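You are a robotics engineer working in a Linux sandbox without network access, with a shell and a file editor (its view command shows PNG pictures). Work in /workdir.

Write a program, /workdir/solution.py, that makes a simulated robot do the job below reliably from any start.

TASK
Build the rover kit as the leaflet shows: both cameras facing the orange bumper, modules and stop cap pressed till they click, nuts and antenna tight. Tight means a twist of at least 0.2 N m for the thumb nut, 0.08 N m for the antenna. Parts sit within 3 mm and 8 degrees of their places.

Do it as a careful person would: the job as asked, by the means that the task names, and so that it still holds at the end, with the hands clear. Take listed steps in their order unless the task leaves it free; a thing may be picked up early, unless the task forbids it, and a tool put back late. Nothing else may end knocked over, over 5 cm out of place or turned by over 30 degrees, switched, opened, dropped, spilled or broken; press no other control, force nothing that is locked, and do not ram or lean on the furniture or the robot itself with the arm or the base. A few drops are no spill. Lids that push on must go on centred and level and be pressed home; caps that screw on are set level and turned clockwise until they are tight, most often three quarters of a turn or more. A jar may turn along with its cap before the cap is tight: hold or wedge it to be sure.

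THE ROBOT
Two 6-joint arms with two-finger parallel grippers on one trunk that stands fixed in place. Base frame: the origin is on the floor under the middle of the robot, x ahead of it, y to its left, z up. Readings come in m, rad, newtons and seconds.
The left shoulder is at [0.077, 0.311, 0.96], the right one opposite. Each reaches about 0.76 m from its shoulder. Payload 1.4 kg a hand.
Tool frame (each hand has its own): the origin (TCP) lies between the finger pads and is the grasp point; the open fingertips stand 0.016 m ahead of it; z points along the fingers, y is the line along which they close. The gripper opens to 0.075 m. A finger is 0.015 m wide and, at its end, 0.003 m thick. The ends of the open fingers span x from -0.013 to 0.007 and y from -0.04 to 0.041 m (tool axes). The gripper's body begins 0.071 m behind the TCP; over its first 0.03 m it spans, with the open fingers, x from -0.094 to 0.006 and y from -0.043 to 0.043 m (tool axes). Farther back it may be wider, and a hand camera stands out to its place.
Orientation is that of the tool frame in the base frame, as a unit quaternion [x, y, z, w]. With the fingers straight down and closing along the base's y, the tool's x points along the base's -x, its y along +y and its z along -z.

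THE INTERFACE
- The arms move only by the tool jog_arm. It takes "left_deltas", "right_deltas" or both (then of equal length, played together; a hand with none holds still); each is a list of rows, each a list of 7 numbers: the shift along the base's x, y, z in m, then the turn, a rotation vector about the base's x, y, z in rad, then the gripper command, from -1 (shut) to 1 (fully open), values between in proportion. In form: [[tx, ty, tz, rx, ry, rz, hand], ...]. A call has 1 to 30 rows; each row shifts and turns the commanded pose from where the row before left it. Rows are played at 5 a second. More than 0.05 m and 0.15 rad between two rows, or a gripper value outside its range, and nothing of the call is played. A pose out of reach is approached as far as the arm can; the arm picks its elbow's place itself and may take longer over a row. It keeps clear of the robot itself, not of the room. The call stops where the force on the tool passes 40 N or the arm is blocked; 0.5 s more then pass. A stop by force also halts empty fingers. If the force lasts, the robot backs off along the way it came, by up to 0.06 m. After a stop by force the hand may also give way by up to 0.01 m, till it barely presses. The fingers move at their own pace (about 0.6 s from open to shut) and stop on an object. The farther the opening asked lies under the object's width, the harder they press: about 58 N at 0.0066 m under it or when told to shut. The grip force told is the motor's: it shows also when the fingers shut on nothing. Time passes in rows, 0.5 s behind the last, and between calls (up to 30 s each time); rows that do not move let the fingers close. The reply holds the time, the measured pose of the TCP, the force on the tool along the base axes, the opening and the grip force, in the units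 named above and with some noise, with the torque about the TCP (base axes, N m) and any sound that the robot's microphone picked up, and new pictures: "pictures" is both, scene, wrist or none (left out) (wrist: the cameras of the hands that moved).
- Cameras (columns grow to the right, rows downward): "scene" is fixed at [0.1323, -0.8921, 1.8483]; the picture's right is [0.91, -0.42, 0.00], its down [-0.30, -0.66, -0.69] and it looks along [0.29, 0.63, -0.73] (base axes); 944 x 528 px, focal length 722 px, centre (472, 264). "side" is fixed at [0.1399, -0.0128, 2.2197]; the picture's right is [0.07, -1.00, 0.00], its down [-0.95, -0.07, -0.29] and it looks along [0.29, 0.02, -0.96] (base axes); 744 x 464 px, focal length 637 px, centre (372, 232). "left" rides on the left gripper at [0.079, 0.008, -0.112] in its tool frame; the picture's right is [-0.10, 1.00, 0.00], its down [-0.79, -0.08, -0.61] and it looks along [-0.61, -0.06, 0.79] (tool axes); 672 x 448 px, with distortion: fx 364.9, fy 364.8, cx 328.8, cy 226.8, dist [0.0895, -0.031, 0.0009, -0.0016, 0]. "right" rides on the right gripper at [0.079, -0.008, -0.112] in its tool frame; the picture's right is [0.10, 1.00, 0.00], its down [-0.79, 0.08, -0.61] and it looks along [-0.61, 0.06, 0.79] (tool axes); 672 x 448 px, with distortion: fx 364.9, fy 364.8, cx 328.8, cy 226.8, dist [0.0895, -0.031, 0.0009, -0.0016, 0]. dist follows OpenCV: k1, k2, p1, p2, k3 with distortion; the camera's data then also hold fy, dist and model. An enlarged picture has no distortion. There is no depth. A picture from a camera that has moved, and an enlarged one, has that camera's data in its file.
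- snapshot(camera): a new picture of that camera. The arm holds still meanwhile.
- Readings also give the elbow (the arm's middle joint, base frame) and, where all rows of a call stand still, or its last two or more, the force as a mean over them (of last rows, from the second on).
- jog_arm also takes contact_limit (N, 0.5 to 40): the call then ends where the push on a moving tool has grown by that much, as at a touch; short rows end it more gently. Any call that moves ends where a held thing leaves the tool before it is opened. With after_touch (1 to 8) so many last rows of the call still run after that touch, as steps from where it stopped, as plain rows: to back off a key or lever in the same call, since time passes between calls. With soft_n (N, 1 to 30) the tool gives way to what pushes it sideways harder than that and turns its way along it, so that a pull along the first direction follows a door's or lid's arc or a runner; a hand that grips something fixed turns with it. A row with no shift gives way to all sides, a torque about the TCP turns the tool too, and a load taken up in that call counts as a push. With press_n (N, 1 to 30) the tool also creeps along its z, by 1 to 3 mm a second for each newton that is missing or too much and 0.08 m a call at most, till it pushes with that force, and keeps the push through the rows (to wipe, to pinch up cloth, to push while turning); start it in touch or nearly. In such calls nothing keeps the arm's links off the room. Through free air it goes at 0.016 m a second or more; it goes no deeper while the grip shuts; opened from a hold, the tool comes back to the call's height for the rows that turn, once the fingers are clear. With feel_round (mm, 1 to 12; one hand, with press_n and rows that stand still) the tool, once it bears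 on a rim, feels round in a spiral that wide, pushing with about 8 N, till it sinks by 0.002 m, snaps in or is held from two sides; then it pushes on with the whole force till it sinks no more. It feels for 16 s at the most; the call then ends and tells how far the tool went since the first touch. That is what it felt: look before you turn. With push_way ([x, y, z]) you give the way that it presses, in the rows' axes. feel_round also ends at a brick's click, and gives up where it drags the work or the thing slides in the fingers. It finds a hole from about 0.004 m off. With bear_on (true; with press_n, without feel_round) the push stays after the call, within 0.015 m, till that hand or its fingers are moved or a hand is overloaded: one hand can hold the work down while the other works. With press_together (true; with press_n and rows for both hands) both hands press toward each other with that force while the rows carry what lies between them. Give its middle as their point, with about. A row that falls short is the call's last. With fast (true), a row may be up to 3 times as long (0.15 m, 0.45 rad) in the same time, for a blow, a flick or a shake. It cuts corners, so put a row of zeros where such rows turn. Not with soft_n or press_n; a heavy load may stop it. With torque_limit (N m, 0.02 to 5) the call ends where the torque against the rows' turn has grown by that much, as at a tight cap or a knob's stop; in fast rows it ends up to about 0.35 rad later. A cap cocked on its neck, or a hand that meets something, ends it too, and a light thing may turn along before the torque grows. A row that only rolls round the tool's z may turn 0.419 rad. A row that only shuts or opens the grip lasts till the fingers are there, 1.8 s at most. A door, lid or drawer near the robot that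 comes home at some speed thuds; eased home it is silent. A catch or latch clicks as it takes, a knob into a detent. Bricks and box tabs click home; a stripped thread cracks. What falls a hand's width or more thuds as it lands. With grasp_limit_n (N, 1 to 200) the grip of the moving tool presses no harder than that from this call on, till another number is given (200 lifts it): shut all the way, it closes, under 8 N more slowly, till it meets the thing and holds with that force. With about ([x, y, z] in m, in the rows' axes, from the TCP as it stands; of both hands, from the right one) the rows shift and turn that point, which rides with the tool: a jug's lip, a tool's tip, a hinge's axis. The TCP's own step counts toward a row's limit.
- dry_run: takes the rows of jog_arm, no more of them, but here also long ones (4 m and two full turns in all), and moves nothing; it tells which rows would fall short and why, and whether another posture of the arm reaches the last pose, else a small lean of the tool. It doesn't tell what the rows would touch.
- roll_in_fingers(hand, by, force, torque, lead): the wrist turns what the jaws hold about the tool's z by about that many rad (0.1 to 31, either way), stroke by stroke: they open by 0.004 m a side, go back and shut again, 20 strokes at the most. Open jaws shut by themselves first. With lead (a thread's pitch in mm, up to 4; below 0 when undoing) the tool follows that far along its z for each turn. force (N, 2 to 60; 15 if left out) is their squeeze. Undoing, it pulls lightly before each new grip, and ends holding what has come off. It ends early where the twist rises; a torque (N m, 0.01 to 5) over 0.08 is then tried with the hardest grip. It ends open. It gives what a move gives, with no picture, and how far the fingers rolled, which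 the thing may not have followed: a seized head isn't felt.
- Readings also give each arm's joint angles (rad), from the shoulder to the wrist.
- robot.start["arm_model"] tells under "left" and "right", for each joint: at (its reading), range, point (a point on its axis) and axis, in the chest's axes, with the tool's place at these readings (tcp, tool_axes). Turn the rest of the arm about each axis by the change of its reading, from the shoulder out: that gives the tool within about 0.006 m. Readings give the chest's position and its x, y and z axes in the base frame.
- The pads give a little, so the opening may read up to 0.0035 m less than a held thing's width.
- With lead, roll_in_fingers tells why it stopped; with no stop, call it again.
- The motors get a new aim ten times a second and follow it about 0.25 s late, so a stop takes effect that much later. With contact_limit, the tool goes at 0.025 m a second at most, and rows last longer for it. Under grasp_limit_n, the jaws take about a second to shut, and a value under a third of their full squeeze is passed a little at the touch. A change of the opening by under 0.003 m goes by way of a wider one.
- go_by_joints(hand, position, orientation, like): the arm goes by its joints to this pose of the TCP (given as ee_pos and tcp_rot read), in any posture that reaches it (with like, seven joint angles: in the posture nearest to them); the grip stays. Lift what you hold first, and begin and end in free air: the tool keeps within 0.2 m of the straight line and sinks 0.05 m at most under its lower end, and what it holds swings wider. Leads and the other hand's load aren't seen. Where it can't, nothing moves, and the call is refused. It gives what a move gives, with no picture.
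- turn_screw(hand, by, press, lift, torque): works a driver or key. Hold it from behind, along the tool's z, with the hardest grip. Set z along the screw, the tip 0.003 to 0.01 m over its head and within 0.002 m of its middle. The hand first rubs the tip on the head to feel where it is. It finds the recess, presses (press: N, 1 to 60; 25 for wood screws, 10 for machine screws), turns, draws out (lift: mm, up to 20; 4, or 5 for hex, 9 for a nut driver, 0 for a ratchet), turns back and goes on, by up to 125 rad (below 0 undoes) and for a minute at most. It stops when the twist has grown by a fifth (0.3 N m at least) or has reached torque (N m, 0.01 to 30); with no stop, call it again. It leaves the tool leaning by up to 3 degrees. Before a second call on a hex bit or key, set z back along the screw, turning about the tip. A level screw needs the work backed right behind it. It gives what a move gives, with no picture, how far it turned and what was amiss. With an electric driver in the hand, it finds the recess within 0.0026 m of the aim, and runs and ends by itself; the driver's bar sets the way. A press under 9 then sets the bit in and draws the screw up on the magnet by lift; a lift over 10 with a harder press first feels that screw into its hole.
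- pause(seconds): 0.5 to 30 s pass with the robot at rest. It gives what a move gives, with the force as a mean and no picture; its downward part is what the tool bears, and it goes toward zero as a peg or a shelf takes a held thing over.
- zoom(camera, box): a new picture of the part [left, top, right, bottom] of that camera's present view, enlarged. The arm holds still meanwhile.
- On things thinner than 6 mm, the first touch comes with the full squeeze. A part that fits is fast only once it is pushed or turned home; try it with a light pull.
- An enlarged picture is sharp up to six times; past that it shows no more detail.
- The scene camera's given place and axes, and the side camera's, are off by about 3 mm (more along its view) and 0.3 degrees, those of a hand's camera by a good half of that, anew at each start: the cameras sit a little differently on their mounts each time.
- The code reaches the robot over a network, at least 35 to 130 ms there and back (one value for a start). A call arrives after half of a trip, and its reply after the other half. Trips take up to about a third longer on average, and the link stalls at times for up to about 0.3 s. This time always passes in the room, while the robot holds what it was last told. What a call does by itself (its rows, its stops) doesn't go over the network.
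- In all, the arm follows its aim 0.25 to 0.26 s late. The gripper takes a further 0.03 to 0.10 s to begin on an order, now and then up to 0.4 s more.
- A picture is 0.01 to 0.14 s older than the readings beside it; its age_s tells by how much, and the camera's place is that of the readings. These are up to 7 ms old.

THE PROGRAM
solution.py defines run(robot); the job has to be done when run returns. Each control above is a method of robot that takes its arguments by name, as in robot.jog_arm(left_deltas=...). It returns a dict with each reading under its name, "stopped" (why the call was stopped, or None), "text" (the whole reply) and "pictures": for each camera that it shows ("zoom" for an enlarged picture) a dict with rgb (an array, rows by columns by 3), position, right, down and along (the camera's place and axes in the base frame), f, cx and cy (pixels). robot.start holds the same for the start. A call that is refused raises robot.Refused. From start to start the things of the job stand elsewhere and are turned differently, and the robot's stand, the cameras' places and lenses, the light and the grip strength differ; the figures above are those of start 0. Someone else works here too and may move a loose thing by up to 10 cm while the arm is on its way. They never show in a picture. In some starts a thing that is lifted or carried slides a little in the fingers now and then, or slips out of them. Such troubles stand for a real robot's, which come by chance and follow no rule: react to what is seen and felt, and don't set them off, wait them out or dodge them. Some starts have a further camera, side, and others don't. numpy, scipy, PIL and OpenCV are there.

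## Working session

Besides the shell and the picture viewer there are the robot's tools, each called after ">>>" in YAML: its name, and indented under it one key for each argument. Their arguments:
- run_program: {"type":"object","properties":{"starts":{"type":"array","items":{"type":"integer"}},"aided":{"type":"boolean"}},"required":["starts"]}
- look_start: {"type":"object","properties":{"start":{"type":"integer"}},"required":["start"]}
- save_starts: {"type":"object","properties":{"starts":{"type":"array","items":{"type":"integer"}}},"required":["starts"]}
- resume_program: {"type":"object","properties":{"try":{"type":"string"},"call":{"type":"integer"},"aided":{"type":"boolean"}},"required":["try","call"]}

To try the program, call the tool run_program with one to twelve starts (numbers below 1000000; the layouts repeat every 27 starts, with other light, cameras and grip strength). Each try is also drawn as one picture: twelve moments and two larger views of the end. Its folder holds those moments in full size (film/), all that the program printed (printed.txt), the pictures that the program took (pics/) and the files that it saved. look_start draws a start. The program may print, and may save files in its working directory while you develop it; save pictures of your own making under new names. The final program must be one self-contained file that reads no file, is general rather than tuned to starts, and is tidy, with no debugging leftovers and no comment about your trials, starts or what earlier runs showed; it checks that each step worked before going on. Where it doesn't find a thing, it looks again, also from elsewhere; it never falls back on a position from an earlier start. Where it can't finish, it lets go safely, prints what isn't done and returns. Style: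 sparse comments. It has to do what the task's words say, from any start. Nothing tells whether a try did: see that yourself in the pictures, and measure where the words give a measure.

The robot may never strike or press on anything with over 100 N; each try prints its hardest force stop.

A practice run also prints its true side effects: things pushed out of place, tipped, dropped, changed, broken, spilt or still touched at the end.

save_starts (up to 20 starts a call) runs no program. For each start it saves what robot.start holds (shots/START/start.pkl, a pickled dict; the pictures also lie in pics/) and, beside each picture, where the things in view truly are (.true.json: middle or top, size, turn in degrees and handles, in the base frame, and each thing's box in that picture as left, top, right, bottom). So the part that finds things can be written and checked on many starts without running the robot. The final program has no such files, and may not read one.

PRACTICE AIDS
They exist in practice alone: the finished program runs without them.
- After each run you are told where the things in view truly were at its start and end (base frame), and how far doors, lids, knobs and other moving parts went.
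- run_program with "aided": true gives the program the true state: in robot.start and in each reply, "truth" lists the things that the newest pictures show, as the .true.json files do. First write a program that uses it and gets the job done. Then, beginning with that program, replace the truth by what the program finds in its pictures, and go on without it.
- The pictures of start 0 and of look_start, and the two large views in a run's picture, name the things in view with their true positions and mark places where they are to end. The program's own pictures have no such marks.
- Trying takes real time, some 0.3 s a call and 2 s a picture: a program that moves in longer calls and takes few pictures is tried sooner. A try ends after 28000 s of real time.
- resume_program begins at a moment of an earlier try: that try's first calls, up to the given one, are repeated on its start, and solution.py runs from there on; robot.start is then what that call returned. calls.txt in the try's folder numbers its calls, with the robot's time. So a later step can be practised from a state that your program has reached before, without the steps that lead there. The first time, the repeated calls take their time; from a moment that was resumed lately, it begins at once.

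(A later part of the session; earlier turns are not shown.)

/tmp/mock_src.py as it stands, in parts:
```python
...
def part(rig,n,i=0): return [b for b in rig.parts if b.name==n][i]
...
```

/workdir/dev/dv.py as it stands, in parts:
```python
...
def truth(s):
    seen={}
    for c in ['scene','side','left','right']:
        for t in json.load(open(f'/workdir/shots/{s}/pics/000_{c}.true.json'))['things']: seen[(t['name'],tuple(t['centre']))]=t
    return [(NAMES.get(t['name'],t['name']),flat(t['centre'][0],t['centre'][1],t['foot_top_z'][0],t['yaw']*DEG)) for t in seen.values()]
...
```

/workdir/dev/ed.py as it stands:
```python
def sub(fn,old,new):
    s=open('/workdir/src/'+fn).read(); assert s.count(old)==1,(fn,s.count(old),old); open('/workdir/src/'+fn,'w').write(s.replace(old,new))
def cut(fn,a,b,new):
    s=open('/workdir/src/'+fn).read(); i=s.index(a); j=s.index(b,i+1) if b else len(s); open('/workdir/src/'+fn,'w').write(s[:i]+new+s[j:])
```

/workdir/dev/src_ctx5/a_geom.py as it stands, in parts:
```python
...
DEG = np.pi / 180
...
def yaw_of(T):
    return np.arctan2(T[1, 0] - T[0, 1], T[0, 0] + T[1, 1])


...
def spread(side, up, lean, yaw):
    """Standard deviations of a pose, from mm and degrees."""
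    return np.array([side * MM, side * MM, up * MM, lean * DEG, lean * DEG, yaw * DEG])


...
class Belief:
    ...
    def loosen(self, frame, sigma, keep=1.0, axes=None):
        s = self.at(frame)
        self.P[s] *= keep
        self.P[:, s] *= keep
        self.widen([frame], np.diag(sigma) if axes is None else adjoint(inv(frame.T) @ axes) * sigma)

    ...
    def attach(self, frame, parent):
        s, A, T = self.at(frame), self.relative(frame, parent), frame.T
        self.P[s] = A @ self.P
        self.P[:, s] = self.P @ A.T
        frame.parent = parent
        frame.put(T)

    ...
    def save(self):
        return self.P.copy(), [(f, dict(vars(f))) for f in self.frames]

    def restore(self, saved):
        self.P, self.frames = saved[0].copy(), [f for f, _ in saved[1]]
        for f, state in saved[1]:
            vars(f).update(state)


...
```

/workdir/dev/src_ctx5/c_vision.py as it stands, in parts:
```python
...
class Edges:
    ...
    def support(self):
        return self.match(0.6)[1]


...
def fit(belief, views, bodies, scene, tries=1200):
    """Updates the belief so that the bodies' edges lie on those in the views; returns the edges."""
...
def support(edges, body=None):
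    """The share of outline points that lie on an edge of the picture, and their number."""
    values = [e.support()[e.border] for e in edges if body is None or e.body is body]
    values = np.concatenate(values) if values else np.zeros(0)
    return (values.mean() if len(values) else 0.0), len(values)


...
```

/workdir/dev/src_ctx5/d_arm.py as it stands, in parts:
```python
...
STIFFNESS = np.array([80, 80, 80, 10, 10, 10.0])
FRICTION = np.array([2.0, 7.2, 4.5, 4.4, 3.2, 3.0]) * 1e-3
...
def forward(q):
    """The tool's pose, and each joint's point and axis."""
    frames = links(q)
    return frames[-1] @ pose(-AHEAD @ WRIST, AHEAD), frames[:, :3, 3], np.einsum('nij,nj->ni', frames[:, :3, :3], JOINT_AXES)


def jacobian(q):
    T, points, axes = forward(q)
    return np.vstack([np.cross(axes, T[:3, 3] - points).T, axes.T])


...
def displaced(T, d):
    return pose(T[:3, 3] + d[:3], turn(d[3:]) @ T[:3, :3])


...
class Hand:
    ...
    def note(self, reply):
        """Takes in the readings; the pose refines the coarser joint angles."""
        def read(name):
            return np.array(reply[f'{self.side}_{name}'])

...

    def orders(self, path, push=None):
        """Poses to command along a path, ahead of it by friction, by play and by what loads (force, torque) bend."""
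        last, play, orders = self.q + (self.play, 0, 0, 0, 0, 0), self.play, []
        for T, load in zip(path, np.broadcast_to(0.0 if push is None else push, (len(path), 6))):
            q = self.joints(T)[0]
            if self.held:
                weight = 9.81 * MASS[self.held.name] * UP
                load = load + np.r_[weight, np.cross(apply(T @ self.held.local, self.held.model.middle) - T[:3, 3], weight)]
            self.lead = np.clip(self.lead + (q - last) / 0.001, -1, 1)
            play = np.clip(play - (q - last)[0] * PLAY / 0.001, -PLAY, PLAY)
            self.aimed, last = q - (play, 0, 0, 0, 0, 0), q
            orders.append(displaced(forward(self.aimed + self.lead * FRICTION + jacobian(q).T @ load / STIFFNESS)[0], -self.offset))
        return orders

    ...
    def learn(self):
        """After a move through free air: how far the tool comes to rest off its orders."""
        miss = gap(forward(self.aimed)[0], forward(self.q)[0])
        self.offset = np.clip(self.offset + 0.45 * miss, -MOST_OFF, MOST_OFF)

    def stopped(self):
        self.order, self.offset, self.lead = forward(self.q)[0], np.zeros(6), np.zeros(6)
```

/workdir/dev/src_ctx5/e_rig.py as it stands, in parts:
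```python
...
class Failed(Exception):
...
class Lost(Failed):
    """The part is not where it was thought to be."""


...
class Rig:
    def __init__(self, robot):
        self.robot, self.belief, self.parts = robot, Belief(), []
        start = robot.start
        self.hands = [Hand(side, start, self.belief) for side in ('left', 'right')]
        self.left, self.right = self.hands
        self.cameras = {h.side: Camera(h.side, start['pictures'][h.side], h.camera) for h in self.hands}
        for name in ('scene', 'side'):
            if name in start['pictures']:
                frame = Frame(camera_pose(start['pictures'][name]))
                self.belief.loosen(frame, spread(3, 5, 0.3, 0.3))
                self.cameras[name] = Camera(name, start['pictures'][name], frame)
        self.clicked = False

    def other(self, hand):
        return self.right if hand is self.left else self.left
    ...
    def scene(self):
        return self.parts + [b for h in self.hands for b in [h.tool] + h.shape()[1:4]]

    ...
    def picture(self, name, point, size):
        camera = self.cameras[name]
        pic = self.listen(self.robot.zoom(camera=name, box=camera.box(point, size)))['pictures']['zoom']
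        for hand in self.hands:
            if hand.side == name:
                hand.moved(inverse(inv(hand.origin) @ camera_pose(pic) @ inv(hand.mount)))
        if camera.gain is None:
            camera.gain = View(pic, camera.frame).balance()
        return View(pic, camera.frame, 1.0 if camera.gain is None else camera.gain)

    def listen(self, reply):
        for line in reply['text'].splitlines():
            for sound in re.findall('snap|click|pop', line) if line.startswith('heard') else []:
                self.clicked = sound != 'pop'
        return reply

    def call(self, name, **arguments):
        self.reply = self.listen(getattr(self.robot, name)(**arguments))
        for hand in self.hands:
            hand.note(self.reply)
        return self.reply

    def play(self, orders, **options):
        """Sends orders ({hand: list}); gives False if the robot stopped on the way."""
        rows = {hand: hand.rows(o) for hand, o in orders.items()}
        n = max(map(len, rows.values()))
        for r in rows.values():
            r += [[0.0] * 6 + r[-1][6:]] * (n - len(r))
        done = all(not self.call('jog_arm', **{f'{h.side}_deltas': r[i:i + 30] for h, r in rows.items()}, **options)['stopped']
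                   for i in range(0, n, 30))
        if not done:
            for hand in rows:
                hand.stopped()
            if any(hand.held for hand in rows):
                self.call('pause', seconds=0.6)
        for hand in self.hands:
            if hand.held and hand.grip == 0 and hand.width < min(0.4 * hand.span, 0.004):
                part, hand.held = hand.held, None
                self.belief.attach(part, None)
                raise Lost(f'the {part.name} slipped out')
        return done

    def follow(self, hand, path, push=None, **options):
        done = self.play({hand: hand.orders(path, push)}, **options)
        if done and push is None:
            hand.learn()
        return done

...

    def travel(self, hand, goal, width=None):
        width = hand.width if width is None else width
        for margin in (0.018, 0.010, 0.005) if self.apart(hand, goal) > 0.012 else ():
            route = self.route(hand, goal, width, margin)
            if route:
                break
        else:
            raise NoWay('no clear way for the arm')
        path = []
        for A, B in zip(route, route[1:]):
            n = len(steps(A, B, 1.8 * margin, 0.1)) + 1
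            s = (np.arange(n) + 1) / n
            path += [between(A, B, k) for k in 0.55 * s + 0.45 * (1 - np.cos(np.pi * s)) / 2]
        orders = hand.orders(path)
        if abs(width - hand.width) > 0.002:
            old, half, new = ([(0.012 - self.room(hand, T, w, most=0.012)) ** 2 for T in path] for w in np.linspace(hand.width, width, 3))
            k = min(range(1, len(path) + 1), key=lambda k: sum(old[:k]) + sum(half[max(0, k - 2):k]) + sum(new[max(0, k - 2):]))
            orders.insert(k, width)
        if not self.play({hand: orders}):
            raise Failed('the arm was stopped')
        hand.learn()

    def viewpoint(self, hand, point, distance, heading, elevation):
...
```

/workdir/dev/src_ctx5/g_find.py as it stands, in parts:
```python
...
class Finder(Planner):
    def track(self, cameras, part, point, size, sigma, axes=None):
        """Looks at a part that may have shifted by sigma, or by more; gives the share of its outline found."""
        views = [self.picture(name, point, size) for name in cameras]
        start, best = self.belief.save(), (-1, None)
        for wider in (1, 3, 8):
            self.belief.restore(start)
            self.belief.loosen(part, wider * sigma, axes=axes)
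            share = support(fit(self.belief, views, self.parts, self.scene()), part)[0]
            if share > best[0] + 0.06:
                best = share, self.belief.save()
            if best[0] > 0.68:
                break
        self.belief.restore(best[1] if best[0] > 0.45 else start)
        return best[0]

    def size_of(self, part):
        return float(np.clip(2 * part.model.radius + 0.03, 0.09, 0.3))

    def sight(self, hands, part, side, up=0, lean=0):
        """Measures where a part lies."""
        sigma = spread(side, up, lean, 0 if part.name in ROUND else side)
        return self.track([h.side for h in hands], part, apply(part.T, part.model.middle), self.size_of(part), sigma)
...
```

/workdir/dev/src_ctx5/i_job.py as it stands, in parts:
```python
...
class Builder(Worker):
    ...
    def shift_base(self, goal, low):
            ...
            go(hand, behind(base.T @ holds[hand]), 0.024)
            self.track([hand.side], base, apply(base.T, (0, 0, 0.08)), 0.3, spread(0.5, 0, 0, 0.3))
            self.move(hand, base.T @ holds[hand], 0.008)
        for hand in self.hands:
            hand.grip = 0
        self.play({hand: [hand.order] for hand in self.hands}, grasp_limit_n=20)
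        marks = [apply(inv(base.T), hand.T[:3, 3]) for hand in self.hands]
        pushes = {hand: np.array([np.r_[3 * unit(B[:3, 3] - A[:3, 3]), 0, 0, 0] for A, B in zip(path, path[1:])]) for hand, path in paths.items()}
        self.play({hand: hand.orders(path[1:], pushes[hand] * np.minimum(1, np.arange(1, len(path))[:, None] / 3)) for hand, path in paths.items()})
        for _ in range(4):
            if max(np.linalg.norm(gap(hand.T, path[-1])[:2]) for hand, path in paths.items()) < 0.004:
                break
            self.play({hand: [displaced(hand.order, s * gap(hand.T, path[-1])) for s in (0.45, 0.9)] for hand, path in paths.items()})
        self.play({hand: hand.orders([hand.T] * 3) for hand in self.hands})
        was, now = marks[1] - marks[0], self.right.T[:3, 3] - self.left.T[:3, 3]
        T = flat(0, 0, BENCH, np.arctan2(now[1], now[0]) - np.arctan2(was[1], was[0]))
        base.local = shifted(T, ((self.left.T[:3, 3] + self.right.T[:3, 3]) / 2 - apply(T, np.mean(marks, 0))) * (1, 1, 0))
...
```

```bash
cd /workdir; grep -n -A90 'SCREW' runs/019_start12/printed.txt | cut -c1-190 | head -130
```

```text
345:402/695 > SCREW
346-402/695 ARC left 10 16..-56 tilt 50
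347-402/695 ARC right 0
348-403/699     l move n 4 err 1.3 -1.3 3.7 -0.3 -0.6 -0.1 w 47.9
349-406/705   track v[406] x1 nut 0.80/68 | moved 0.1 0.1 -0.0 0.0 0.0 0.0 | off -0.1 -0.1 7.3 -0.2 0.1 -0.1
350-407/707     l move n 4 err 1.2 0.2 1.4 -0.0 0.0 -0.0 w 39.7
351-409/709   track v[409] x1 nut 0.79/60 | moved -0.3 -0.1 -0.1 0.1 -0.1 0.2 | off -0.1 -0.2 7.2 -0.1 -0.0 -0.1
352-414/725   track v[414] x1 nut 0.79/60 | moved -0.3 -0.5 -0.4 0.1 -0.1 0.0 | off -0.1 -0.2 6.7 -0.1 -0.1 -0.1
353-419/741   track v[419] x1 nut 0.81/60 | moved -0.2 -0.2 -0.5 -0.0 -0.0 0.1 | off -0.2 -0.2 6.2 -0.1 -0.1 -0.1
354-424/758   track v[424] x1 nut 0.78/60 | moved -0.2 -0.1 -0.4 0.1 -0.0 -0.0 | off -0.3 -0.2 5.8 -0.0 -0.1 -0.1
355-425/759     l move n 1 err 0.2 -0.9 0.4 -0.1 -0.1 0.1 w 40.2
356-430/775   track v[430] x1 nut 0.81/60 | moved -0.1 0.1 -0.5 -0.0 0.0 0.2 | off -0.3 -0.2 5.4 -0.1 -0.1 -0.1
357-435/792   track v[435] x1 nut 0.79/62 | moved -0.1 0.0 -0.5 -0.0 -0.1 0.1 | off -0.3 -0.2 4.8 -0.1 -0.2 -0.1
358-440/809   track v[440] x1 nut 0.81/60 | moved 0.2 0.8 -0.4 0.0 -0.0 0.1 | off -0.3 -0.2 4.5 -0.0 -0.2 -0.1
359-445/824   track v[445] x1 nut 0.81/60 | moved -0.1 -0.4 -0.5 0.0 0.0 -0.1 | off -0.3 -0.3 3.9 0.0 -0.2 -0.1
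360-450/841   track v[450] x1 nut 0.80/59 | moved 0.1 -0.1 -0.4 0.0 -0.1 0.1 | off -0.3 -0.4 3.5 0.0 -0.2 -0.1
361-453/850     l move n 1 err -0.6 -0.8 -3.5 0.2 0.3 0.0 w 39.9
362-456/859   track v[456] x1 nut 0.80/60 | moved -0.1 0.2 -0.5 0.0 -0.0 0.1 | off -0.3 -0.4 3.0 0.0 -0.2 -0.1
363-461/876   track v[461] x1 nut 0.79/61 | moved 0.0 -0.1 -0.4 -0.0 -0.1 -0.0 | off -0.3 -0.4 2.6 -0.0 -0.3 -0.1
364-466/894   track v[466] x1 nut 0.81/60 | moved -0.2 -0.2 -0.5 -0.0 0.0 0.0 | off -0.3 -0.5 2.1 -0.0 -0.3 -0.1
365-471/911   track v[471] x1 nut 0.78/60 | moved 0.2 0.1 -0.5 0.0 0.0 -0.0 | off -0.2 -0.4 1.6 -0.0 -0.3 -0.1
366-476/929   track v[476] x1 nut 0.77/60 | moved 0.0 -0.0 -0.5 0.1 -0.1 0.0 | off -0.2 -0.3 1.1 0.0 -0.4 -0.1
367-481/946   track v[481] x1 nut 0.77/60 | moved -0.0 0.4 -0.5 0.0 -0.1 0.1 | off -0.2 -0.2 0.6 0.1 -0.5 -0.1
368-482/947     l move n 1 err 0.9 0.1 1.0 0.0 -0.4 0.0 w 39.9
369-485/956     l move n 1 err -0.5 0.2 -1.1 0.1 0.2 -0.1 w 39.8
370-488/964   track v[488] x1 nut 0.79/59 | moved 0.0 0.1 -0.5 -0.0 -0.0 0.0 | off -0.3 -0.1 0.2 0.0 -0.5 -0.1
371-489/966     l move n 1 err -1.2 -0.6 -2.1 0.1 0.2 -0.1 w 40.2
372-490/967     l grip w 23.8 54.6
373-491/976     l move n 28 err -0.4 1.4 -0.5 0.3 0.6 0.7 push [0 0 0] F [7.3, -1.5, 2.8] w 23.5
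374-493/979     l grip w 24.6 54.2
375-494/988     l move n 28 err 1.2 -0.3 -0.2 -0.1 0.3 0.8 push [0 0 0] F [-10.6, 2.6, 0.8] w 24.6
376-496/991   track v[496] x1 nut 0.80/60 | moved 0.1 -0.0 -0.2 -0.0 -0.1 0.0 | off -0.2 -0.1 -0.1 0.0 -0.5 -0.1
377-497/992     l grip w 25.0 54.2
378-498/1000    >> jog_arm [] stopped in row 17 (left hand): the torque grew by the amount asked; the commanded pose is now the measured one
379-498/1000     l move n 28 err -0.5 -2.1 0.4 -0.2 -0.0 25.8 push [0 0 0] F [-0.9, 0.9, -0.8] w 25.0
380-499/1000     l grip w 39.8 0.0
381-500/1002     l move n 4 err -0.6 0.4 -0.5 0.1 0.2 0.0 w 39.8
382-500/1002 ==== checkpoint 16 nut
383-500/1002 PLAN nut 1.00 right tilt 44 head -8 0.1s
384-502/1006   track v[502] x1 nut 0.78/65 | moved -0.1 -0.6 -0.0 0.0 0.0 0.0
385-503/1007     r move n 2 err -0.7 0.2 -0.4 -0.2 -0.0 0.2 w 39.9
386-504/1008     r move n 3 err -0.7 0.5 -0.5 0.1 0.2 -0.0 w 39.9
387-505/1009     r grip w 23.5 53.6
388-506/1010     r move n 4 err -1.2 0.0 -1.7 0.1 0.1 -0.3 w 23.5
389-510/1018   track v[509, 510] x1 base 0.78/42 nut 0.73/107 | moved -1.7 1.8 1.0 0.0 0.2 0.3 | off -0.3 -2.6 35.6 0.2 0.4 0.3
390-511/1020     r move n 4 err -0.1 1.4 -0.8 -0.2 0.2 0.0 w 23.5
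391-513/1020   track v[512, 513] x1 base 0.80/41 nut 0.73/104 | moved -0.2 -0.6 0.6 -0.1 -0.1 -0.0 | off -0.5 0.7 20.3 -0.3 0.1 0.1
392-514/1025     r move n 16 err -0.3 -0.6 -3.0 -0.3 0.3 0.1 push [ 0.   0.  -1.4] F [-7.9, -3.1, -2.4] w 23.5
393-516/1025   track v[515, 516] x1 base 0.82/20 nut 0.70/106 | moved -0.5 0.4 0.7 -0.0 0.1 -0.1 | off -0.9 -0.4 11.1 -0.3 0.4 0.0
394-517/1027     r move n 2 err 1.2 0.7 -3.1 -0.1 0.2 0.0 push [ 0.   0.  -0.4] F [1.2, 0.7, 0.5] w 23.4
395-518/1028     r grip w 48.2 0.1
396-520/1028   track v[519, 520] x1 nut 0.78/114 | moved 0.6 0.5 -3.7 0.4 -0.1 0.0 | off -0.3 0.1 7.4 0.0 0.3 0.0
397:520/1028 > SCREW
398-520/1028 ARC left 8 -3..-59 tilt 50
399-520/1028 ARC right 14 81..-23 tilt 56
400-521/1033     r move n 4 err 0.3 0.0 4.7 0.0 -0.4 -0.0 w 48.2
401-524/1038   track v[524] x1 nut 0.78/63 | moved -0.0 -0.1 0.0 0.0 -0.0 -0.0 | off -0.4 0.0 7.5 0.0 0.3 0.0
402-525/1040     r move n 3 err -0.0 -0.7 -0.5 -0.1 0.0 -0.2 w 40.1
403-527/1043   track v[527] x3 base 0.23/24 plywo 0.06/110 top d 0.18/266 long  0.29/14 long  0.09/17 compu 0.07/18 stere 0.07/31 nut 0.31/39 nut 0.53/85 | moved 1.0 -0.2 -1.5 -2.7 -1.1 0.1 
404-528/1047     r move n 1 err -1.5 -1.6 -5.6 -0.2 1.2 0.1 w 40.3
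405-529/1048     r move n 1 err 0.8 -1.4 -0.5 -0.1 0.5 -0.2 w 40.3
406-532/1059     r move n 1 err -1.9 -1.3 -4.7 -0.3 0.9 -0.2 w 39.5
407-533/1060     r move n 1 err 0.5 -0.0 6.8 0.0 -0.6 0.1 w 39.5
408-534/1060     r move n 1 err -0.4 0.6 0.3 -0.0 0.2 0.0 w 39.5
409-537/1072   track v[537] x3 base 0.53/20 plywo 0.04/119 top d 0.19/263 long  0.30/18 long  0.19/18 compu 0.02/22 stere 0.39/27 nut 0.34/41 nut 0.57/85 | moved 0.7 -1.3 -3.8 -1.0 0.2 -0.0 
410-538/1076     r move n 1 err -2.6 -0.3 -3.6 -0.3 0.8 0.1 w 39.8
411-539/1076     r move n 1 err -1.4 0.0 -3.1 -0.2 0.6 0.1 w 39.7
412-540/1077     r move n 1 err -2.1 -0.2 -3.1 -0.2 0.9 -0.1 w 39.7
413-543/1088     r move n 1 err -0.1 0.8 -4.6 0.1 0.8 -0.2 w 39.6
414-544/1088     r move n 1 err 0.0 -1.3 -2.4 -0.6 0.4 -0.3 w 39.6
415-547/1098   track v[547] x3 base 0.53/19 plywo 0.06/130 top d 0.22/261 long  0.28/16 long  0.32/20 long  0.17/19 compu 0.02/25 stere 0.34/29 nut 0.24/43 nut 0.58/85 | moved -0.7 -0.7 -0.5
416-548/1102     r move n 1 err -1.0 0.1 -5.9 -0.2 0.5 0.1 w 40.1
417-549/1103     r move n 1 err -3.3 -0.4 -3.4 -0.2 0.9 -0.0 w 40.1
418-550/1103     r move n 1 err -0.2 -0.6 -4.5 -0.0 0.3 -0.0 w 40.1
419-553/1114     r move n 1 err -0.6 -0.9 -3.8 -0.1 1.0 -0.1 w 40.1
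420-554/1115     r move n 1 err -2.8 -0.7 -3.3 -0.6 0.8 0.1 w 40.1
421-555/1116     r move n 1 err -2.7 0.1 -3.8 -0.2 0.9 -0.1 w 40.1
422-558/1126   track v[558] x3 base 0.38/17 plywo 0.05/140 top d 0.18/262 long  0.36/17 long  0.21/23 long  0.09/19 compu 0.13/23 stere 0.35/35 nut 0.36/39 nut 0.55/85 | moved 0.6 -0.1 -1.9 
423-559/1130     r move n 1 err -1.3 -0.1 -3.6 -0.1 0.4 0.2 w 39.8
424-560/1131     r move n 1 err -1.2 -0.7 0.8 -0.4 0.4 -0.3 w 39.8
425-561/1132     r grip w 24.5 54.0
426-562/1138     r move n 28 err -0.7 0.0 0.3 -0.1 0.1 0.2 push [0 0 0] F [-3.1, -1.2, 0.2] w 24.0
427-564/1141     r move n 1 err 0.1 -0.5 -4.0 0.1 0.6 -0.0 w 40.2
428-565/1142     r move n 1 err 0.2 -0.6 -3.4 -0.4 0.4 -0.1 w 40.2
429-566/1143     r grip w 24.7 54.4
430-567/1149     r move n 28 err -1.9 -0.2 -4.0 -0.4 0.7 0.2 push [0 0 0] F [-5.6, -3.5, 0.3] w 24.7
431-569/1152   track v[569] x3 base 0.20/16 plywo 0.07/161 top d 0.20/261 long  0.25/17 long  0.17/26 long  0.09/20 compu 0.23/25 stere 0.29/35 nut 0.43/41 nut 0.54/84 | moved -0.8 -0.7 -0.6
432-570/1156     r move n 1 err -1.6 -0.6 -3.1 -0.0 0.5 -0.0 w 40.1
433-571/1157     r move n 1 err -2.1 -1.2 -1.6 -0.3 0.7 -0.1 w 40.1
434-572/1158     r move n 1 err -1.1 -0.7 -2.2 -0.1 0.6 -0.1 w 40.1
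435-573/1159     r grip w 24.7 53.6
436-574/1167     r move n 28 err -0.7 -0.2 -4.1 -0.3 0.0 0.0 push [0 0 0] F [-5.0, -2.8, 0.2] w 24.7
437-576/1170     r move n 1 err -1.4 0.5 -3.3 -0.2 0.3 0.1 w 39.9
438-577/1171     r move n 1 err -2.0 -1.8 -0.9 -0.2 0.8 -0.1 w 39.9
439-578/1172     r move n 1 err -1.3 -1.1 -1.1 -0.1 0.7 -0.2 w 39.9
440-579/1173     r grip w 23.3 53.9
441-580/1180     r move n 28 err -1.1 0.3 -2.8 -0.4 0.3 0.1 push [0 0 0] F [-6.2, -2.7, -2.0] w 23.3
442-582/1183   track v[582] x3 base 0.37/27 plywo 0.06/158 top d 0.24/290 long  0.42/24 long  0.25/29 long  0.22/25 compu 0.28/48 stere 0.07/35 nut 0.24/20 nut 0.80/67 | moved 2.1 1.5 10.1 1
443-583/1186     r move n 1 err -0.2 -0.5 -3.3 -0.6 0.3 -0.1 w 40.3
444-586/1197     r move n 1 err -1.9 -0.6 -10.3 -0.3 1.2 -0.0 w 39.8
445-587/1197     r move n 1 err -0.9 -0.7 -0.0 -0.2 0.4 -0.1 w 39.8
446-590/1207   track v[590] x3 base 0.41/43 plywo 0.07/105 top d 0.18/286 long  0.28/15 long  0.16/17 long  0.11/18 compu 0.28/27 stere 0.18/25 nut 0.78/72 | moved 2.2 1.7 7.4 0.2 -0.3 -0.1 
447-591/1210     r move n 1 err -2.6 -1.2 -5.6 -0.4 1.1 -0.1 w 40.4
448-592/1211     r move n 1 err 1.3 0.7 2.1 0.2 -0.2 0.2 w 40.4
449-595/1227     r move n 1 err -5.0 -0.1 -9.7 -0.5 1.6 -0.1 w 39.9
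450-596/1228     r move n 1 err -3.4 0.3 -4.4 -0.4 1.1 0.0 w 40.1
451-597/1228     r move n 1 err -0.5 -0.1 0.6 0.2 -0.3 -0.1 w 40.1
452-600/1243   track v[600] x1 base 0.31/44 plywo 0.09/72 top d 0.17/337 stere 0.03/16 nut 0.27/28 nut 0.81/79 | moved 0.2 1.8 0.8 -0.4 0.2 0.1 | off 7.1 2.7 17.6 -2.6 -1.6 0.1
453-601/1245     r move n 1 err 2.4 -0.1 -1.4 0.0 -0.8 0.2 w 4.3
454-602/1246     r move n 1 err 1.9 -0.7 -2.3 -0.2 -0.7 0.1 w 4.3
455-603/1247     r move n 1 err 1.4 -0.7 -2.4 -0.1 -0.7 0.0 w 4.3
456-606/1256     r move n 1 err -4.0 -0.2 -7.8 -0.3 0.5 -0.1 w 39.9
457-607/1256     r move n 1 err -4.3 -0.4 -2.8 -0.3 0.9 -0.1 w 39.9
458-608/1257     r move n 1 err -2.2 -0.1 -3.0 -0.3 0.7 -0.1 w 39.9
459-611/1266   track v[611] x2 base 0.32/43 plywo 0.03/29 top d 0.17/336 nut 0.42/36 nut 0.81/65 | moved 1.5 -0.2 2.4 -0.1 -0.3 -0.0 | off 8.0 3.0 20.1 -2.7 -1.9 0.1
460-612/1270     r move n 1 err -3.1 -1.1 -4.9 -0.3 1.3 -0.1 w 40.3
461-613/1270     r move n 1 err -0.4 -0.4 3.4 -0.0 0.0 -0.1 w 40.3
462-616/1282     r move n 1 err 1.7 1.0 -1.9 -0.0 -0.4 0.2 w 40.0
463-617/1283     r move n 1 err -3.3 -0.6 -3.5 -0.4 1.2 -0.1 w 40.0
464-618/1284     r move n 1 err -2.3 -0.5 -3.1 -0.1 0.8 0.0 w 40.0
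465-621/1296   track v[621] x1 base 0.16/44 plywo 0.03/13 top d 0.15/331 nut 0.25/29 nut 0.84/79 | moved 0.5 0.0 0.7 0.3 -0.2 -0.1 | off 7.9 3.1 20.8 -2.4 -2.1 0.1
466-622/1297     r move n 1 err 0.9 0.4 2.7 -0.0 -0.6 0.2 w 40.1
467-627/1318   track v[627] x3 base 0.37/43 plywo 0.05/17 top d 0.09/337 nut 0.21/48 nut 0.70/85 | moved 1.1 0.4 7.0 1.8 0.8 0.1 | off 8.6 3.4 27.9 -0.6 -1.4 0.1
468-628/1321     r move n 1 err -1.8 -1.2 -3.6 -0.1 0.9 -0.3 w 40.5
469-629/1322     r move n 1 err -1.8 -1.5 -4.6 -0.2 0.7 -0.0 w 40.5
470-630/1323     r move n 1 err -2.2 -0.9 -1.9 -0.2 0.8 -0.0 w 40.5
471-633/1334     r move n 1 err 11.5 0.9 15.0 0.5 -4.1 -0.2 w 40.5
472-634/1335     r move n 1 err -4.0 -3.6 -17.5 -1.2 1.2 -0.4 w 40.5
473-635/1336     r move n 1 err -0.7 -0.8 9.6 0.0 -1.1 0.1 w 40.2
474-638/1347   track v[638] x2 base 0.12/39 top d 0.12/283 nut 0.22/22 nut 0.76/61 | moved 0.6 -0.9 -5.4 0.9 -0.9 0.3 | off 8.8 2.5 22.5 0.3 -2.3 0.1
```

```bash
cd /workdir; cat > dev/p1.py <<'EOF'
exec(open('/workdir/dev/ed.py').read())
sub('d_arm.py','''    def orders(self, path, push=None):
''','''    def orders(self, path, push=None, paced=True):
''')
sub('d_arm.py','''            self.aimed, last = q - (play, 0, 0, 0, 0, 0), q
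            orders.append(displaced(forward(self.aimed + self.lead * FRICTION + jacobian(q).T @ load / STIFFNESS)[0], -self.offset))
''','''            self.aimed = q - (play, 0, 0, 0, 0, 0)
            ahead = self.aimed + self.lead * FRICTION + jacobian(q).T @ load / STIFFNESS
            # An outstretched arm sways if its elbow has to hurry.
            n = 1 + int(paced * abs(q - last)[2] / np.interp(min(q[2], last[2]), (-0.85, -0.2), (0.055, 0.25)))
            orders += [displaced(forward(ahead + (last - q) * i / n)[0], -self.offset) for i in range(n)][::-1]
            last = q
''')
sub('d_arm.py','''self.offset + 0.45 * miss,''','''self.offset + np.interp(self.q[2], (-1.05, -0.75), (0.15, 0.45)) * miss,''')
sub('e_rig.py','''        self.clicked = False

''','''        self.clicked, self.resting, self.stop = False, True, None

''')
sub('e_rig.py','''        camera = self.cameras[name]
        pic =''','''        camera = self.cameras[name]
        if not self.resting:
            self.call('pause', seconds=0.5)
        pic =''')
cut('e_rig.py','    def call(self','    def follow(self','''    def call(self, name, **arguments):
        reply = self.listen(getattr(self.robot, name)(**arguments))
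        self.resting = name == 'pause'
        for hand in self.hands:
            hand.note(reply)
            if reply['stopped'] and f'{hand.side}_deltas' in arguments:
                hand.stopped()
        for hand in self.hands:
            if hand.held and hand.grip == 0 and hand.width < min(0.4 * hand.span, 0.004):
                part, hand.held = hand.held, None
                self.belief.attach(part, None)
                hand.stopped()
                raise Lost(part, 'slipped out')
        return reply

    def play(self, orders, **options):
        """Sends orders ({hand: list}); gives False if the robot stopped on the way."""
        rows = {hand: hand.rows(o) for hand, o in orders.items()}
        n = max(map(len, rows.values()))
        for r in rows.values():
            r += [[0.0] * 6 + r[-1][6:]] * (n - len(r))
        for i in range(0, n, 30):
            self.stop = self.call('jog_arm', **{f'{h.side}_deltas': r[i:i + 30] for h, r in rows.items()}, **options)['stopped']
            if self.stop:
                if any(hand.held for hand in rows):
                    self.call('pause', seconds=0.6)
                return False
        return True

''')
sub('e_rig.py','''    """The part is not where it was thought to be."""
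''','''    """A part is not where it was thought to be."""

    def __init__(self, part, how='is not where it was'):
        super().__init__(f'the {part.name} {how}')
        self.part = part
''')
EOF
python3 dev/p1.py; grep -n "Lost\|self.reply" src/*.py
```

```text
src/e_rig.py:11:class Lost(Failed):
src/e_rig.py:83:                raise Lost(part, 'slipped out')
src/h_work.py:21:            raise Lost(f'the {part.name} is not where it was')
src/h_work.py:30:            raise Lost(f'the fingers missed the {part.name}')
src/h_work.py:180:            raise Lost(f'the {part.name} is not where it was')
src/h_work.py:265:                if not self.follow(hand, slow, down(0), torque_limit=torque) and 'torque' in self.reply['stopped'] and height < 1.2 * MM:
src/i_job.py:95:                lost = lost or isinstance(trouble, Lost)
```

```bash
cd /workdir; cat > dev/p2.py <<'EOF'
exec(open('/workdir/dev/ed.py').read())
cut('e_rig.py','    def call(self','    def follow(self','''    def call(self, name, **arguments):
        reply = self.listen(getattr(self.robot, name)(**arguments))
        self.resting = name == 'pause'
        for hand in self.hands:
            hand.note(reply)
        return reply

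    def play(self, orders, **options):
        """Sends orders ({hand: list}); gives False if the robot stopped on the way."""
        rows = {hand: hand.rows(o) for hand, o in orders.items()}
        n = max(map(len, rows.values()))
        for r in rows.values():
            r += [[0.0] * 6 + r[-1][6:]] * (n - len(r))
        for i in range(0, n, 30):
            self.stop = self.call('jog_arm', **{f'{h.side}_deltas': r[i:i + 30] for h, r in rows.items()}, **options)['stopped']
            if self.stop:
                for hand in rows:
                    hand.stopped()
                if any(hand.held for hand in rows):
                    self.call('pause', seconds=0.6)
                break
        for hand in self.hands:
            if hand.held and hand.grip == 0 and hand.width < min(0.4 * hand.span, 0.004):
                part, hand.held = hand.held, None
                self.belief.attach(part, None)
                raise Lost(part, 'slipped out')
        return not self.stop

''')
sub('e_rig.py','''    def travel(self, hand, goal, width=None):
''','''    def travel(self, hand, goal, width=None, again=True):
''')
sub('e_rig.py','''        if not self.play({hand: orders}):
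            raise Failed('the arm was stopped')
        hand.learn()
''','''        if self.play({hand: orders}):
            return hand.learn()
        if not again or 'left the tool' not in self.stop:
            raise Failed('the arm was stopped')
        self.travel(hand, goal, width, False)
''')
sub('i_job.py','''hand.orders(path[1:], pushes[hand] * np.minimum(1, np.arange(1, len(path))[:, None] / 3))''','''hand.orders(path[1:], pushes[hand] * np.minimum(1, np.arange(1, len(path))[:, None] / 3), False)''')
cut('g_find.py','    def track(self','    def size_of','''    def track(self, cameras, part, point, size, sigma, axes=None):
        return self.match([self.picture(name, point, size) for name in cameras], part, sigma, axes)

    def match(self, views, part, sigma, axes=None):
        """Fits a part that may have shifted by sigma, or by more; gives the share of its outline found."""
        start, best = self.belief.save(), (-1, 0, None)
        for wider in (1, 3, 8):
            self.belief.restore(start)
            self.belief.loosen(part, wider * sigma, axes=axes)
            for hand in self.hands:
                self.belief.loosen(hand.tool, (wider - 1) * spread(0.5, 0.5, 0.1, 0.1))
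            edges = fit(self.belief, views, self.parts, self.scene())
            share, whole = support(edges, part)[0], support(edges)[0]
            if (share + whole) / 2 > best[0] + 0.04:
                best = (share + whole) / 2, min(share, whole + 0.25), self.belief.save()
            if best[0] > 0.66 and best[1] > 0.68:
                break
        self.belief.restore(best[2] if best[1] > 0.45 else start)
        return best[1]

''')
EOF
python3 dev/p2.py; sed -n 1,140p runs/019_start3/printed.txt | cut -c1-220 | grep -v 'move n' | head -120
```

```text
6/7   confirm base scene True at 630 52 740 yaw -94 | v6:0.73/693 v6:0.52/716 v6:0.73/692
7/7   confirm plywood deck scene True at 659 269 756 yaw -90 | v7:0.77/446
15/7   confirm top deck scene True at 670 -175 756 yaw -87 | v8:0.62/447 v8:0.61/445 v8:0.61/450 v8:0.25/477 v8:0.25/453 v8:0.32/442 v8:0.15/457 v8:0.32/450 v8:0.22/453 v8:0.32/454 v9:0.08/453 v10:0.12/473 v11:0.07/440 v
16/7   confirm rack scene True at 476 71 740 yaw -89 | v16:0.76/583
17/7   confirm computer scene True at 636 422 740 yaw -75 | v17:0.86/101
18/7   confirm battery scene True at 463 316 740 yaw -104 | v18:0.78/97
22/7   confirm driver scene False at 2000 0 0 yaw 0 | v19:0.34/105 v20:0.53/66 v21:0.38/63 v22:0.24/63
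30/7   confirm stereo camera scene False at 2000 0 0 yaw 0 | v23:0.51/228 v23:0.29/132 v24:0.47/127 v24:0.39/199 v25:0.48/227 v25:0.34/132 v26:0.27/132 v26:0.32/185 v27:0.43/228 v27:0.26/132 v28:0.46/185 v28:0.15/184 v29
31/7   confirm lidar scene True at 745 -347 740 yaw -90 | v31:0.82/172
32/7   confirm stop cap scene True at 494 -201 740 yaw -90 | v32:0.81/49
33/7   confirm nut scene True at 493 -344 740 yaw -90 | v33:0.78/54
34/7   confirm nut scene True at 542 -325 740 yaw -90 | v34:0.76/54
35/7   confirm nut scene True at 454 -288 740 yaw -90 | v35:0.74/54
39/49   calibrate left v37 base 0.66/307 plywo 0.75/243 rack 0.63/95 short 0.84/35 short 0.83/37 short 0.86/38 long  0.71/47 compu 0.87/34 batte 0.79/50
39/49   calibrate left v39 base 0.71/476 top d 0.71/119 rack 0.72/143 long  0.75/39 long  0.69/37 long  0.73/30 anten 0.78/40 mast 0.71/50 lidar 0.81/40
39/49   offsets [ 0.3  0.3  0.2  0.2 -0.4 -6. ]
43/63   calibrate right v41 base 0.71/268 top d 0.53/154 rack 0.69/97 mast 0.69/75 lidar 0.85/57 stop  0.72/28 nut 0.83/35 nut 0.83/28
43/63   calibrate right v41 base 0.71/269 top d 0.53/155 rack 0.68/96 mast 0.70/76 lidar 0.85/58 stop  0.72/28 nut 0.83/35 nut 0.84/28
43/63   calibrate right v41 base 0.70/270 top d 0.54/153 rack 0.69/97 mast 0.70/75 lidar 0.85/58 stop  0.72/28 nut 0.83/35 nut 0.84/28
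43/63   calibrate right v43 base 0.73/499 plywo 0.77/115 top d 0.69/109 rack 0.58/89 short 0.85/27 short 0.84/26 long  0.75/38 long  0.77/36 batte 0.76/38
43/63   offsets [-0.4  0.1 -0.1 -1.2 -0.6  3. ]
43/63 > FIND
46/67   confirm driver right False at 2000 0 -0 yaw 0 | v46:0.45/42
49/70   confirm driver left True at 493 417 740 yaw -76 | v49:0.85/42
49/70 > FIND
59/72   confirm stereo camera right False at 2000 -0 -0 yaw -0 | v52:0.46/91 v52:0.20/42 v53:0.33/144 v53:0.40/87 v54:0.27/176 v54:0.34/114 v55:0.12/119 v55:0.18/73 v56:0.35/196 v56:0.51/255 v57:0.50/159 v57:0.46/213 v58
69/80   confirm stereo camera left False at 2000 -0 -0 yaw -0 | v62:0.07/105 v62:0.24/164 v63:0.36/122 v63:0.31/198 v64:0.26/184 v64:0.18/100 v65:0.48/202 v65:0.21/191 v66:0.46/233 v66:0.34/250 v67:0.10/137 v67:0.19/131 
79/90   confirm stereo camera right True at 853 10 740 yaw -169 | v72:0.18/91 v72:0.26/47 v73:0.59/149 v73:0.21/126 v74:0.25/200 v74:0.36/113 v75:0.27/186 v75:0.44/100 v76:0.22/149 v76:0.28/112 v77:0.16/208 v77:0.14/110 
79/90 PART base 628.1 48.0 740.1 -93.8
79/90 PART plywood deck 656.9 265.4 756.0 -89.7
79/90 PART top deck 666.7 -178.4 756.0 -87.2
79/90 PART rack 473.9 68.8 739.9 -88.9
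79/90 PART short spacer 471.0 230.5 748.0 -88.9
79/90 PART short spacer 471.8 185.5 748.0 -88.9
79/90 PART short spacer 472.7 140.4 748.0 -88.9
79/90 PART long spacer 473.4 95.4 747.9 -88.9
79/90 PART long spacer 474.3 50.4 747.9 -88.9
79/90 PART long spacer 475.2 5.4 747.9 -88.9
79/90 PART antenna 475.9 -39.7 747.9 -88.9
79/90 PART mast 477.0 -92.5 747.8 -89.0
79/90 PART computer 635.1 420.1 740.0 -74.7
79/90 PART battery 462.1 315.6 740.0 -104.0
79/90 PART driver 492.7 416.5 740.0 -76.1
79/90 PART stereo camera 853.2 10.1 740.0 -168.6
79/90 PART lidar 741.7 -348.9 740.0 -90.0
79/90 PART stop cap 491.4 -201.5 740.0 -90.0
79/90 PART nut 490.6 -344.8 740.0 -90.0
79/90 PART nut 539.3 -325.2 740.0 -90.0
79/90 PART nut 451.5 -288.4 740.0 -90.0
79/90 PART bars 656.9 265.4 740.0 -89.7
79/90 PART bars 666.7 -178.4 740.0 -87.2
79/90 ==== checkpoint 1 base
81/106   track v[81] x1 base 0.71/571 stere 0.35/41 | moved -0.2 0.1 0.0 -0.0 -0.0 0.0
84/113   track v[84] x1 base 0.74/521 batte 0.48/20 stere 0.28/54 | moved -0.0 -0.5 0.0 0.0 -0.0 0.1
96/128   track v[95, 96] x1 base 0.73/1155 stere 0.33/107 | moved 0.3 0.3 0.0 0.0 -0.0 0.4
96/128 base off -0.9 -1.5 0.0 0.0 -0.0 1.7 at 611.0 40.0
96/128 ==== checkpoint 2 driver
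96/128 PLAN driver 1.00 left tilt 44 head 14 0.2s
98/136   track v[98] x1 drive 0.86/78 | moved 0.9 -1.5 0.0 -0.0 -0.0 0.5
102/141     l grip w 48.8 59.5
107/153   track v[106, 107] x1 base 0.69/549 drive 0.82/111 | moved -3.0 -1.1 -1.0 0.3 0.4 -0.3 | off -1.0 3.0 26.4 0.5 0.3 0.1
110/156   track v[109, 110] x1 base 0.74/556 drive 0.81/119 | moved -0.4 -1.3 -0.6 0.0 -0.2 -0.1 | off -0.1 0.0 12.2 0.2 -0.1 0.1
112/162    >> jog_arm ['heard: snap'] 
114/164     l grip w 61.9 0.1
117/166   track v[116, 117] x1 base 0.75/513 drive 0.82/152 stere 0.21/70 | moved 0.8 0.2 0.7 -0.2 -0.1 -0.0 | off -0.2 0.1 0.1 -0.0 0.2 0.1
117/166 ==== checkpoint 3 battery
117/166 PLAN battery 1.00 left tilt 44 head -14 0.2s
119/175   track v[119] x1 base 0.43/101 batte 0.77/120 stere 0.14/22 | moved -0.3 -0.0 -0.0 0.0 0.0 -0.0
123/180     l grip w 69.1 59.7
127/188   track v[126, 127] x1 base 0.62/855 batte 0.76/160 | moved 0.1 -1.2 -0.5 -0.0 -1.5 -0.3 | off 1.6 2.8 27.4 0.0 -1.5 0.1
130/191   track v[129, 130] x1 base 0.72/671 batte 0.77/176 | moved 0.4 1.0 -0.0 -0.0 0.0 -0.2 | off -0.4 0.8 14.1 0.3 0.2 -0.1
135/200     l grip w 75.0 0.0
138/201   track v[137, 138] x1 base 0.73/699 batte 0.80/129 stere 0.23/41 | moved 0.7 0.1 0.2 0.1 -0.3 -0.2 | off 0.7 -0.2 -0.6 0.1 -0.5 -0.2
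138/201 ==== checkpoint 4 short spacer
138/201 PLAN short spacer 0.68 left tilt 55 head -10 0.8s
140/208   track v[140] x1 base 0.64/219 short 0.85/64 stere 0.43/13 | moved 0.2 -0.0 -0.0 0.0 0.0 0.0
145/214     l grip w 16.7 59.8
150/223   track v[149, 150] x1 base 0.72/38 short 0.81/112 | moved 0.2 -3.5 0.7 -0.8 -0.4 -0.3 | off 0.8 1.0 130.0 -0.8 -0.1 0.1
153/225   track v[152, 153] x1 base 0.65/70 short 0.81/112 | moved -0.3 -0.3 1.2 -0.1 0.1 -0.1 | off -0.9 0.7 113.0 0.3 0.3 0.1
158/231   track v[157, 158] x1 base 0.61/57 short 0.81/112 | moved 0.2 0.3 -0.1 0.1 0.0 -0.1 | off 0.4 0.3 110.2 -0.0 -0.3 0.0
161/235   track v[160, 161] x1 base 0.82/61 short 0.81/113 | moved 0.1 0.1 -0.5 0.0 0.1 -0.1 | off -0.7 0.2 96.3 0.1 0.7 0.2
164/242     l grip w 34.7 0.1
167/244   track v[166, 167] x1 base 0.78/109 top d 0.44/21 short 0.80/68 stere 0.13/138 | moved 0.7 1.1 1.0 -0.2 0.1 0.2 | off 0.2 0.1 -0.6 0.0 0.1 0.2
167/244 ==== checkpoint 5 short spacer
167/244 PLAN short spacer 0.81 left tilt 44 head -16 1.3s
169/253   track v[169] x1 base 0.54/163 short 0.85/65 | moved 0.2 -0.3 -0.0 -0.0 -0.0 0.0
173/259     l grip w 16.8 59.8
178/266   track v[177, 178] x1 base 0.76/197 short 0.81/92 stere 0.11/120 | moved 0.2 1.9 1.2 0.1 -0.3 0.0 | off -0.3 2.1 129.2 0.3 -0.2 -0.1
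181/269   track v[180, 181] x1 base 0.78/236 short 0.80/92 stere 0.11/117 | moved -1.4 -1.6 -1.2 0.0 0.3 -0.3 | off -0.0 -1.2 118.3 0.0 0.1 -0.2
184/271   track v[183, 184] x1 base 0.80/255 short 0.80/92 stere 0.12/117 | moved -0.3 -0.3 -0.6 0.0 0.2 -0.1 | off -1.1 -0.6 113.0 0.2 0.5 -0.1
189/283     l grip w 41.9 0.0
192/284   track v[191, 192] x1 base 0.75/446 short 0.80/99 batte 0.47/79 stere 0.28/70 | moved 0.4 -1.1 0.2 -0.0 -0.2 -0.1 | off 0.4 -0.3 -0.5 -0.1 -0.4 0.0
192/284 ==== checkpoint 6 short spacer
192/284 PLAN short spacer 0.82 left tilt 44 head -21 0.9s
194/292   track v[194] x1 base 0.70/208 short 0.81/66 | moved 0.3 -0.2 0.0 -0.0 -0.0 -0.0
```

```bash
cd /workdir; python3 - <<'EOF'
exec(open('dev/dv.py').read())
for n,T in truth(3): print(n,(T[:3,3]*1000).round(),round(yaw_of(T)/DEG))
EOF
ls runs/019_start3/ | head -30; ls runs/019_start3/pics | head -20; cat dev/mont.py; grep -n 'stereo' runs/019_start3/printed.txt | tail -12 | cut -c1-250
```

```text
base [625.  51. 740.] -93
short spacer [467. 232. 748.] -89
long spacer [470.  97. 748.] -89
short spacer [468. 187. 748.] -89
long spacer [471.  52. 748.] -89
short spacer [469. 142. 748.] -89
long spacer [472.   7. 748.] -89
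plywood deck [653. 268. 756.] -89
top deck [ 665. -175.  756.] -87
battery [457. 317. 740.] -103
computer [630. 423. 740.] -74
mast [475. -91. 748.] -89
driver [489. 416. 740.] -75
stereo camera [ 442. -197.  740.] -85
nut [ 450. -287.  740.] 143
nut [ 538. -323.  740.] -168
calls.txt
ck_0079.pkl
ck_0096.pkl
ck_0117.pkl
ck_0138.pkl
ck_0167.pkl
ck_0192.pkl
ck_0213.pkl
film
film.png
log.pkl
pics
printed.txt
solution.py
v0006.jpg
v0007.jpg
v0008.jpg
v0009.jpg
v0010.jpg
v0011.jpg
v0012.jpg
v0013.jpg
v0014.jpg
v0015.jpg
v0016.jpg
v0017.jpg
v0018.jpg
v0019.jpg
v0020.jpg
v0021.jpg
000_left.json
000_left.png
000_right.json
000_right.png
000_scene.json
000_scene.png
000_side.json
000_side.png
004_zoom.json
004_zoom.png
005_zoom.json
005_zoom.png
006_zoom.json
006_zoom.png
007_zoom.json
007_zoom.png
008_zoom.json
008_zoom.png
009_zoom.json
009_zoom.png
import sys,cv2,numpy as np
out,cols,w=sys.argv[1],int(sys.argv[2]),int(sys.argv[3])
ims=[cv2.imread(f) for f in sys.argv[4:]]
ims=[cv2.resize(i,(w,int(i.shape[0]*w/i.shape[1])),interpolation=cv2.INTER_AREA) for i in ims]
h=max(i.shape[0] for i in ims)
ims=[np.pad(i,((0,h-i.shape[0]),(0,0),(0,0))) for i in ims]
while len(ims)%cols: ims.append(ims[0]*0)
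cv2.imwrite(out,np.vstack([np.hstack(ims[i:i+cols]) for i in range(0,len(ims),cols)]))
8:30/7   confirm stereo camera scene False at 2000 0 0 yaw 0 | v23:0.51/228 v23:0.29/132 v24:0.47/127 v24:0.39/199 v25:0.48/227 v25:0.34/132 v26:0.27/132 v26:0.32/185 v27:0.43/228 v27:0.26/132 v28:0.46/185 v28:0.15/184 v29:0.15/140 v29:0.29/291 v30:0
26:59/72   confirm stereo camera right False at 2000 -0 -0 yaw -0 | v52:0.46/91 v52:0.20/42 v53:0.33/144 v53:0.40/87 v54:0.27/176 v54:0.34/114 v55:0.12/119 v55:0.18/73 v56:0.35/196 v56:0.51/255 v57:0.50/159 v57:0.46/213 v58:0.37/65 v58:0.18/77 v59:0.
27:69/80   confirm stereo camera left False at 2000 -0 -0 yaw -0 | v62:0.07/105 v62:0.24/164 v63:0.36/122 v63:0.31/198 v64:0.26/184 v64:0.18/100 v65:0.48/202 v65:0.21/191 v66:0.46/233 v66:0.34/250 v67:0.10/137 v67:0.19/131 v68:0.05/150 v68:0.09/83 v6
28:79/90   confirm stereo camera right True at 853 10 740 yaw -169 | v72:0.18/91 v72:0.26/47 v73:0.59/149 v73:0.21/126 v74:0.25/200 v74:0.36/113 v75:0.27/186 v75:0.44/100 v76:0.22/149 v76:0.28/112 v77:0.16/208 v77:0.14/110 v78:0.63/238 v78:0.54/182 v
44:79/90 PART stereo camera 853.2 10.1 740.0 -168.6
```

```bash
cd /workdir/runs/019_start3; python3 ../../dev/mont.py /tmp/m.png 2 800 pics/000_scene.png pics/004_zoom.png pics/005_zoom.png pics/006_zoom.png v0020.jpg v0023.jpg; cat calls.txt | head -8 | cut -c1-200; ls film; tail -5 printed.txt | cut -c1-300
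```

```text
1 3.8 s jog_arm
2 7.4 s jog_arm
3 7.5 s zoom
4 7.8 s zoom
5 7.9 s zoom
6 8.3 s zoom
7 10.4 s zoom
8 11.4 s zoom
00_0s.png
01_28s.png
02_63s.png
03_81s.png
04_113s.png
05_145s.png
06_189s.png
07_235s.png
08_297s.png
09_359s.png
10_449s.png
11_542s.png
385/536   confirm plywood deck scene False at 615 38 881 yaw -101 | v380:0.13/407 v381:0.10/302 v382:0.19/335 v383:0.12/467 v384:0.09/407 v385:0.13/379
the plywood deck is not to be seen
385/536 FAILED the plywood deck could not be fitted
385/536 wall {'jog_arm': 436, 'zoom': 487} cpu 218
                                                                                                                                                                                                                                                                                                            
```

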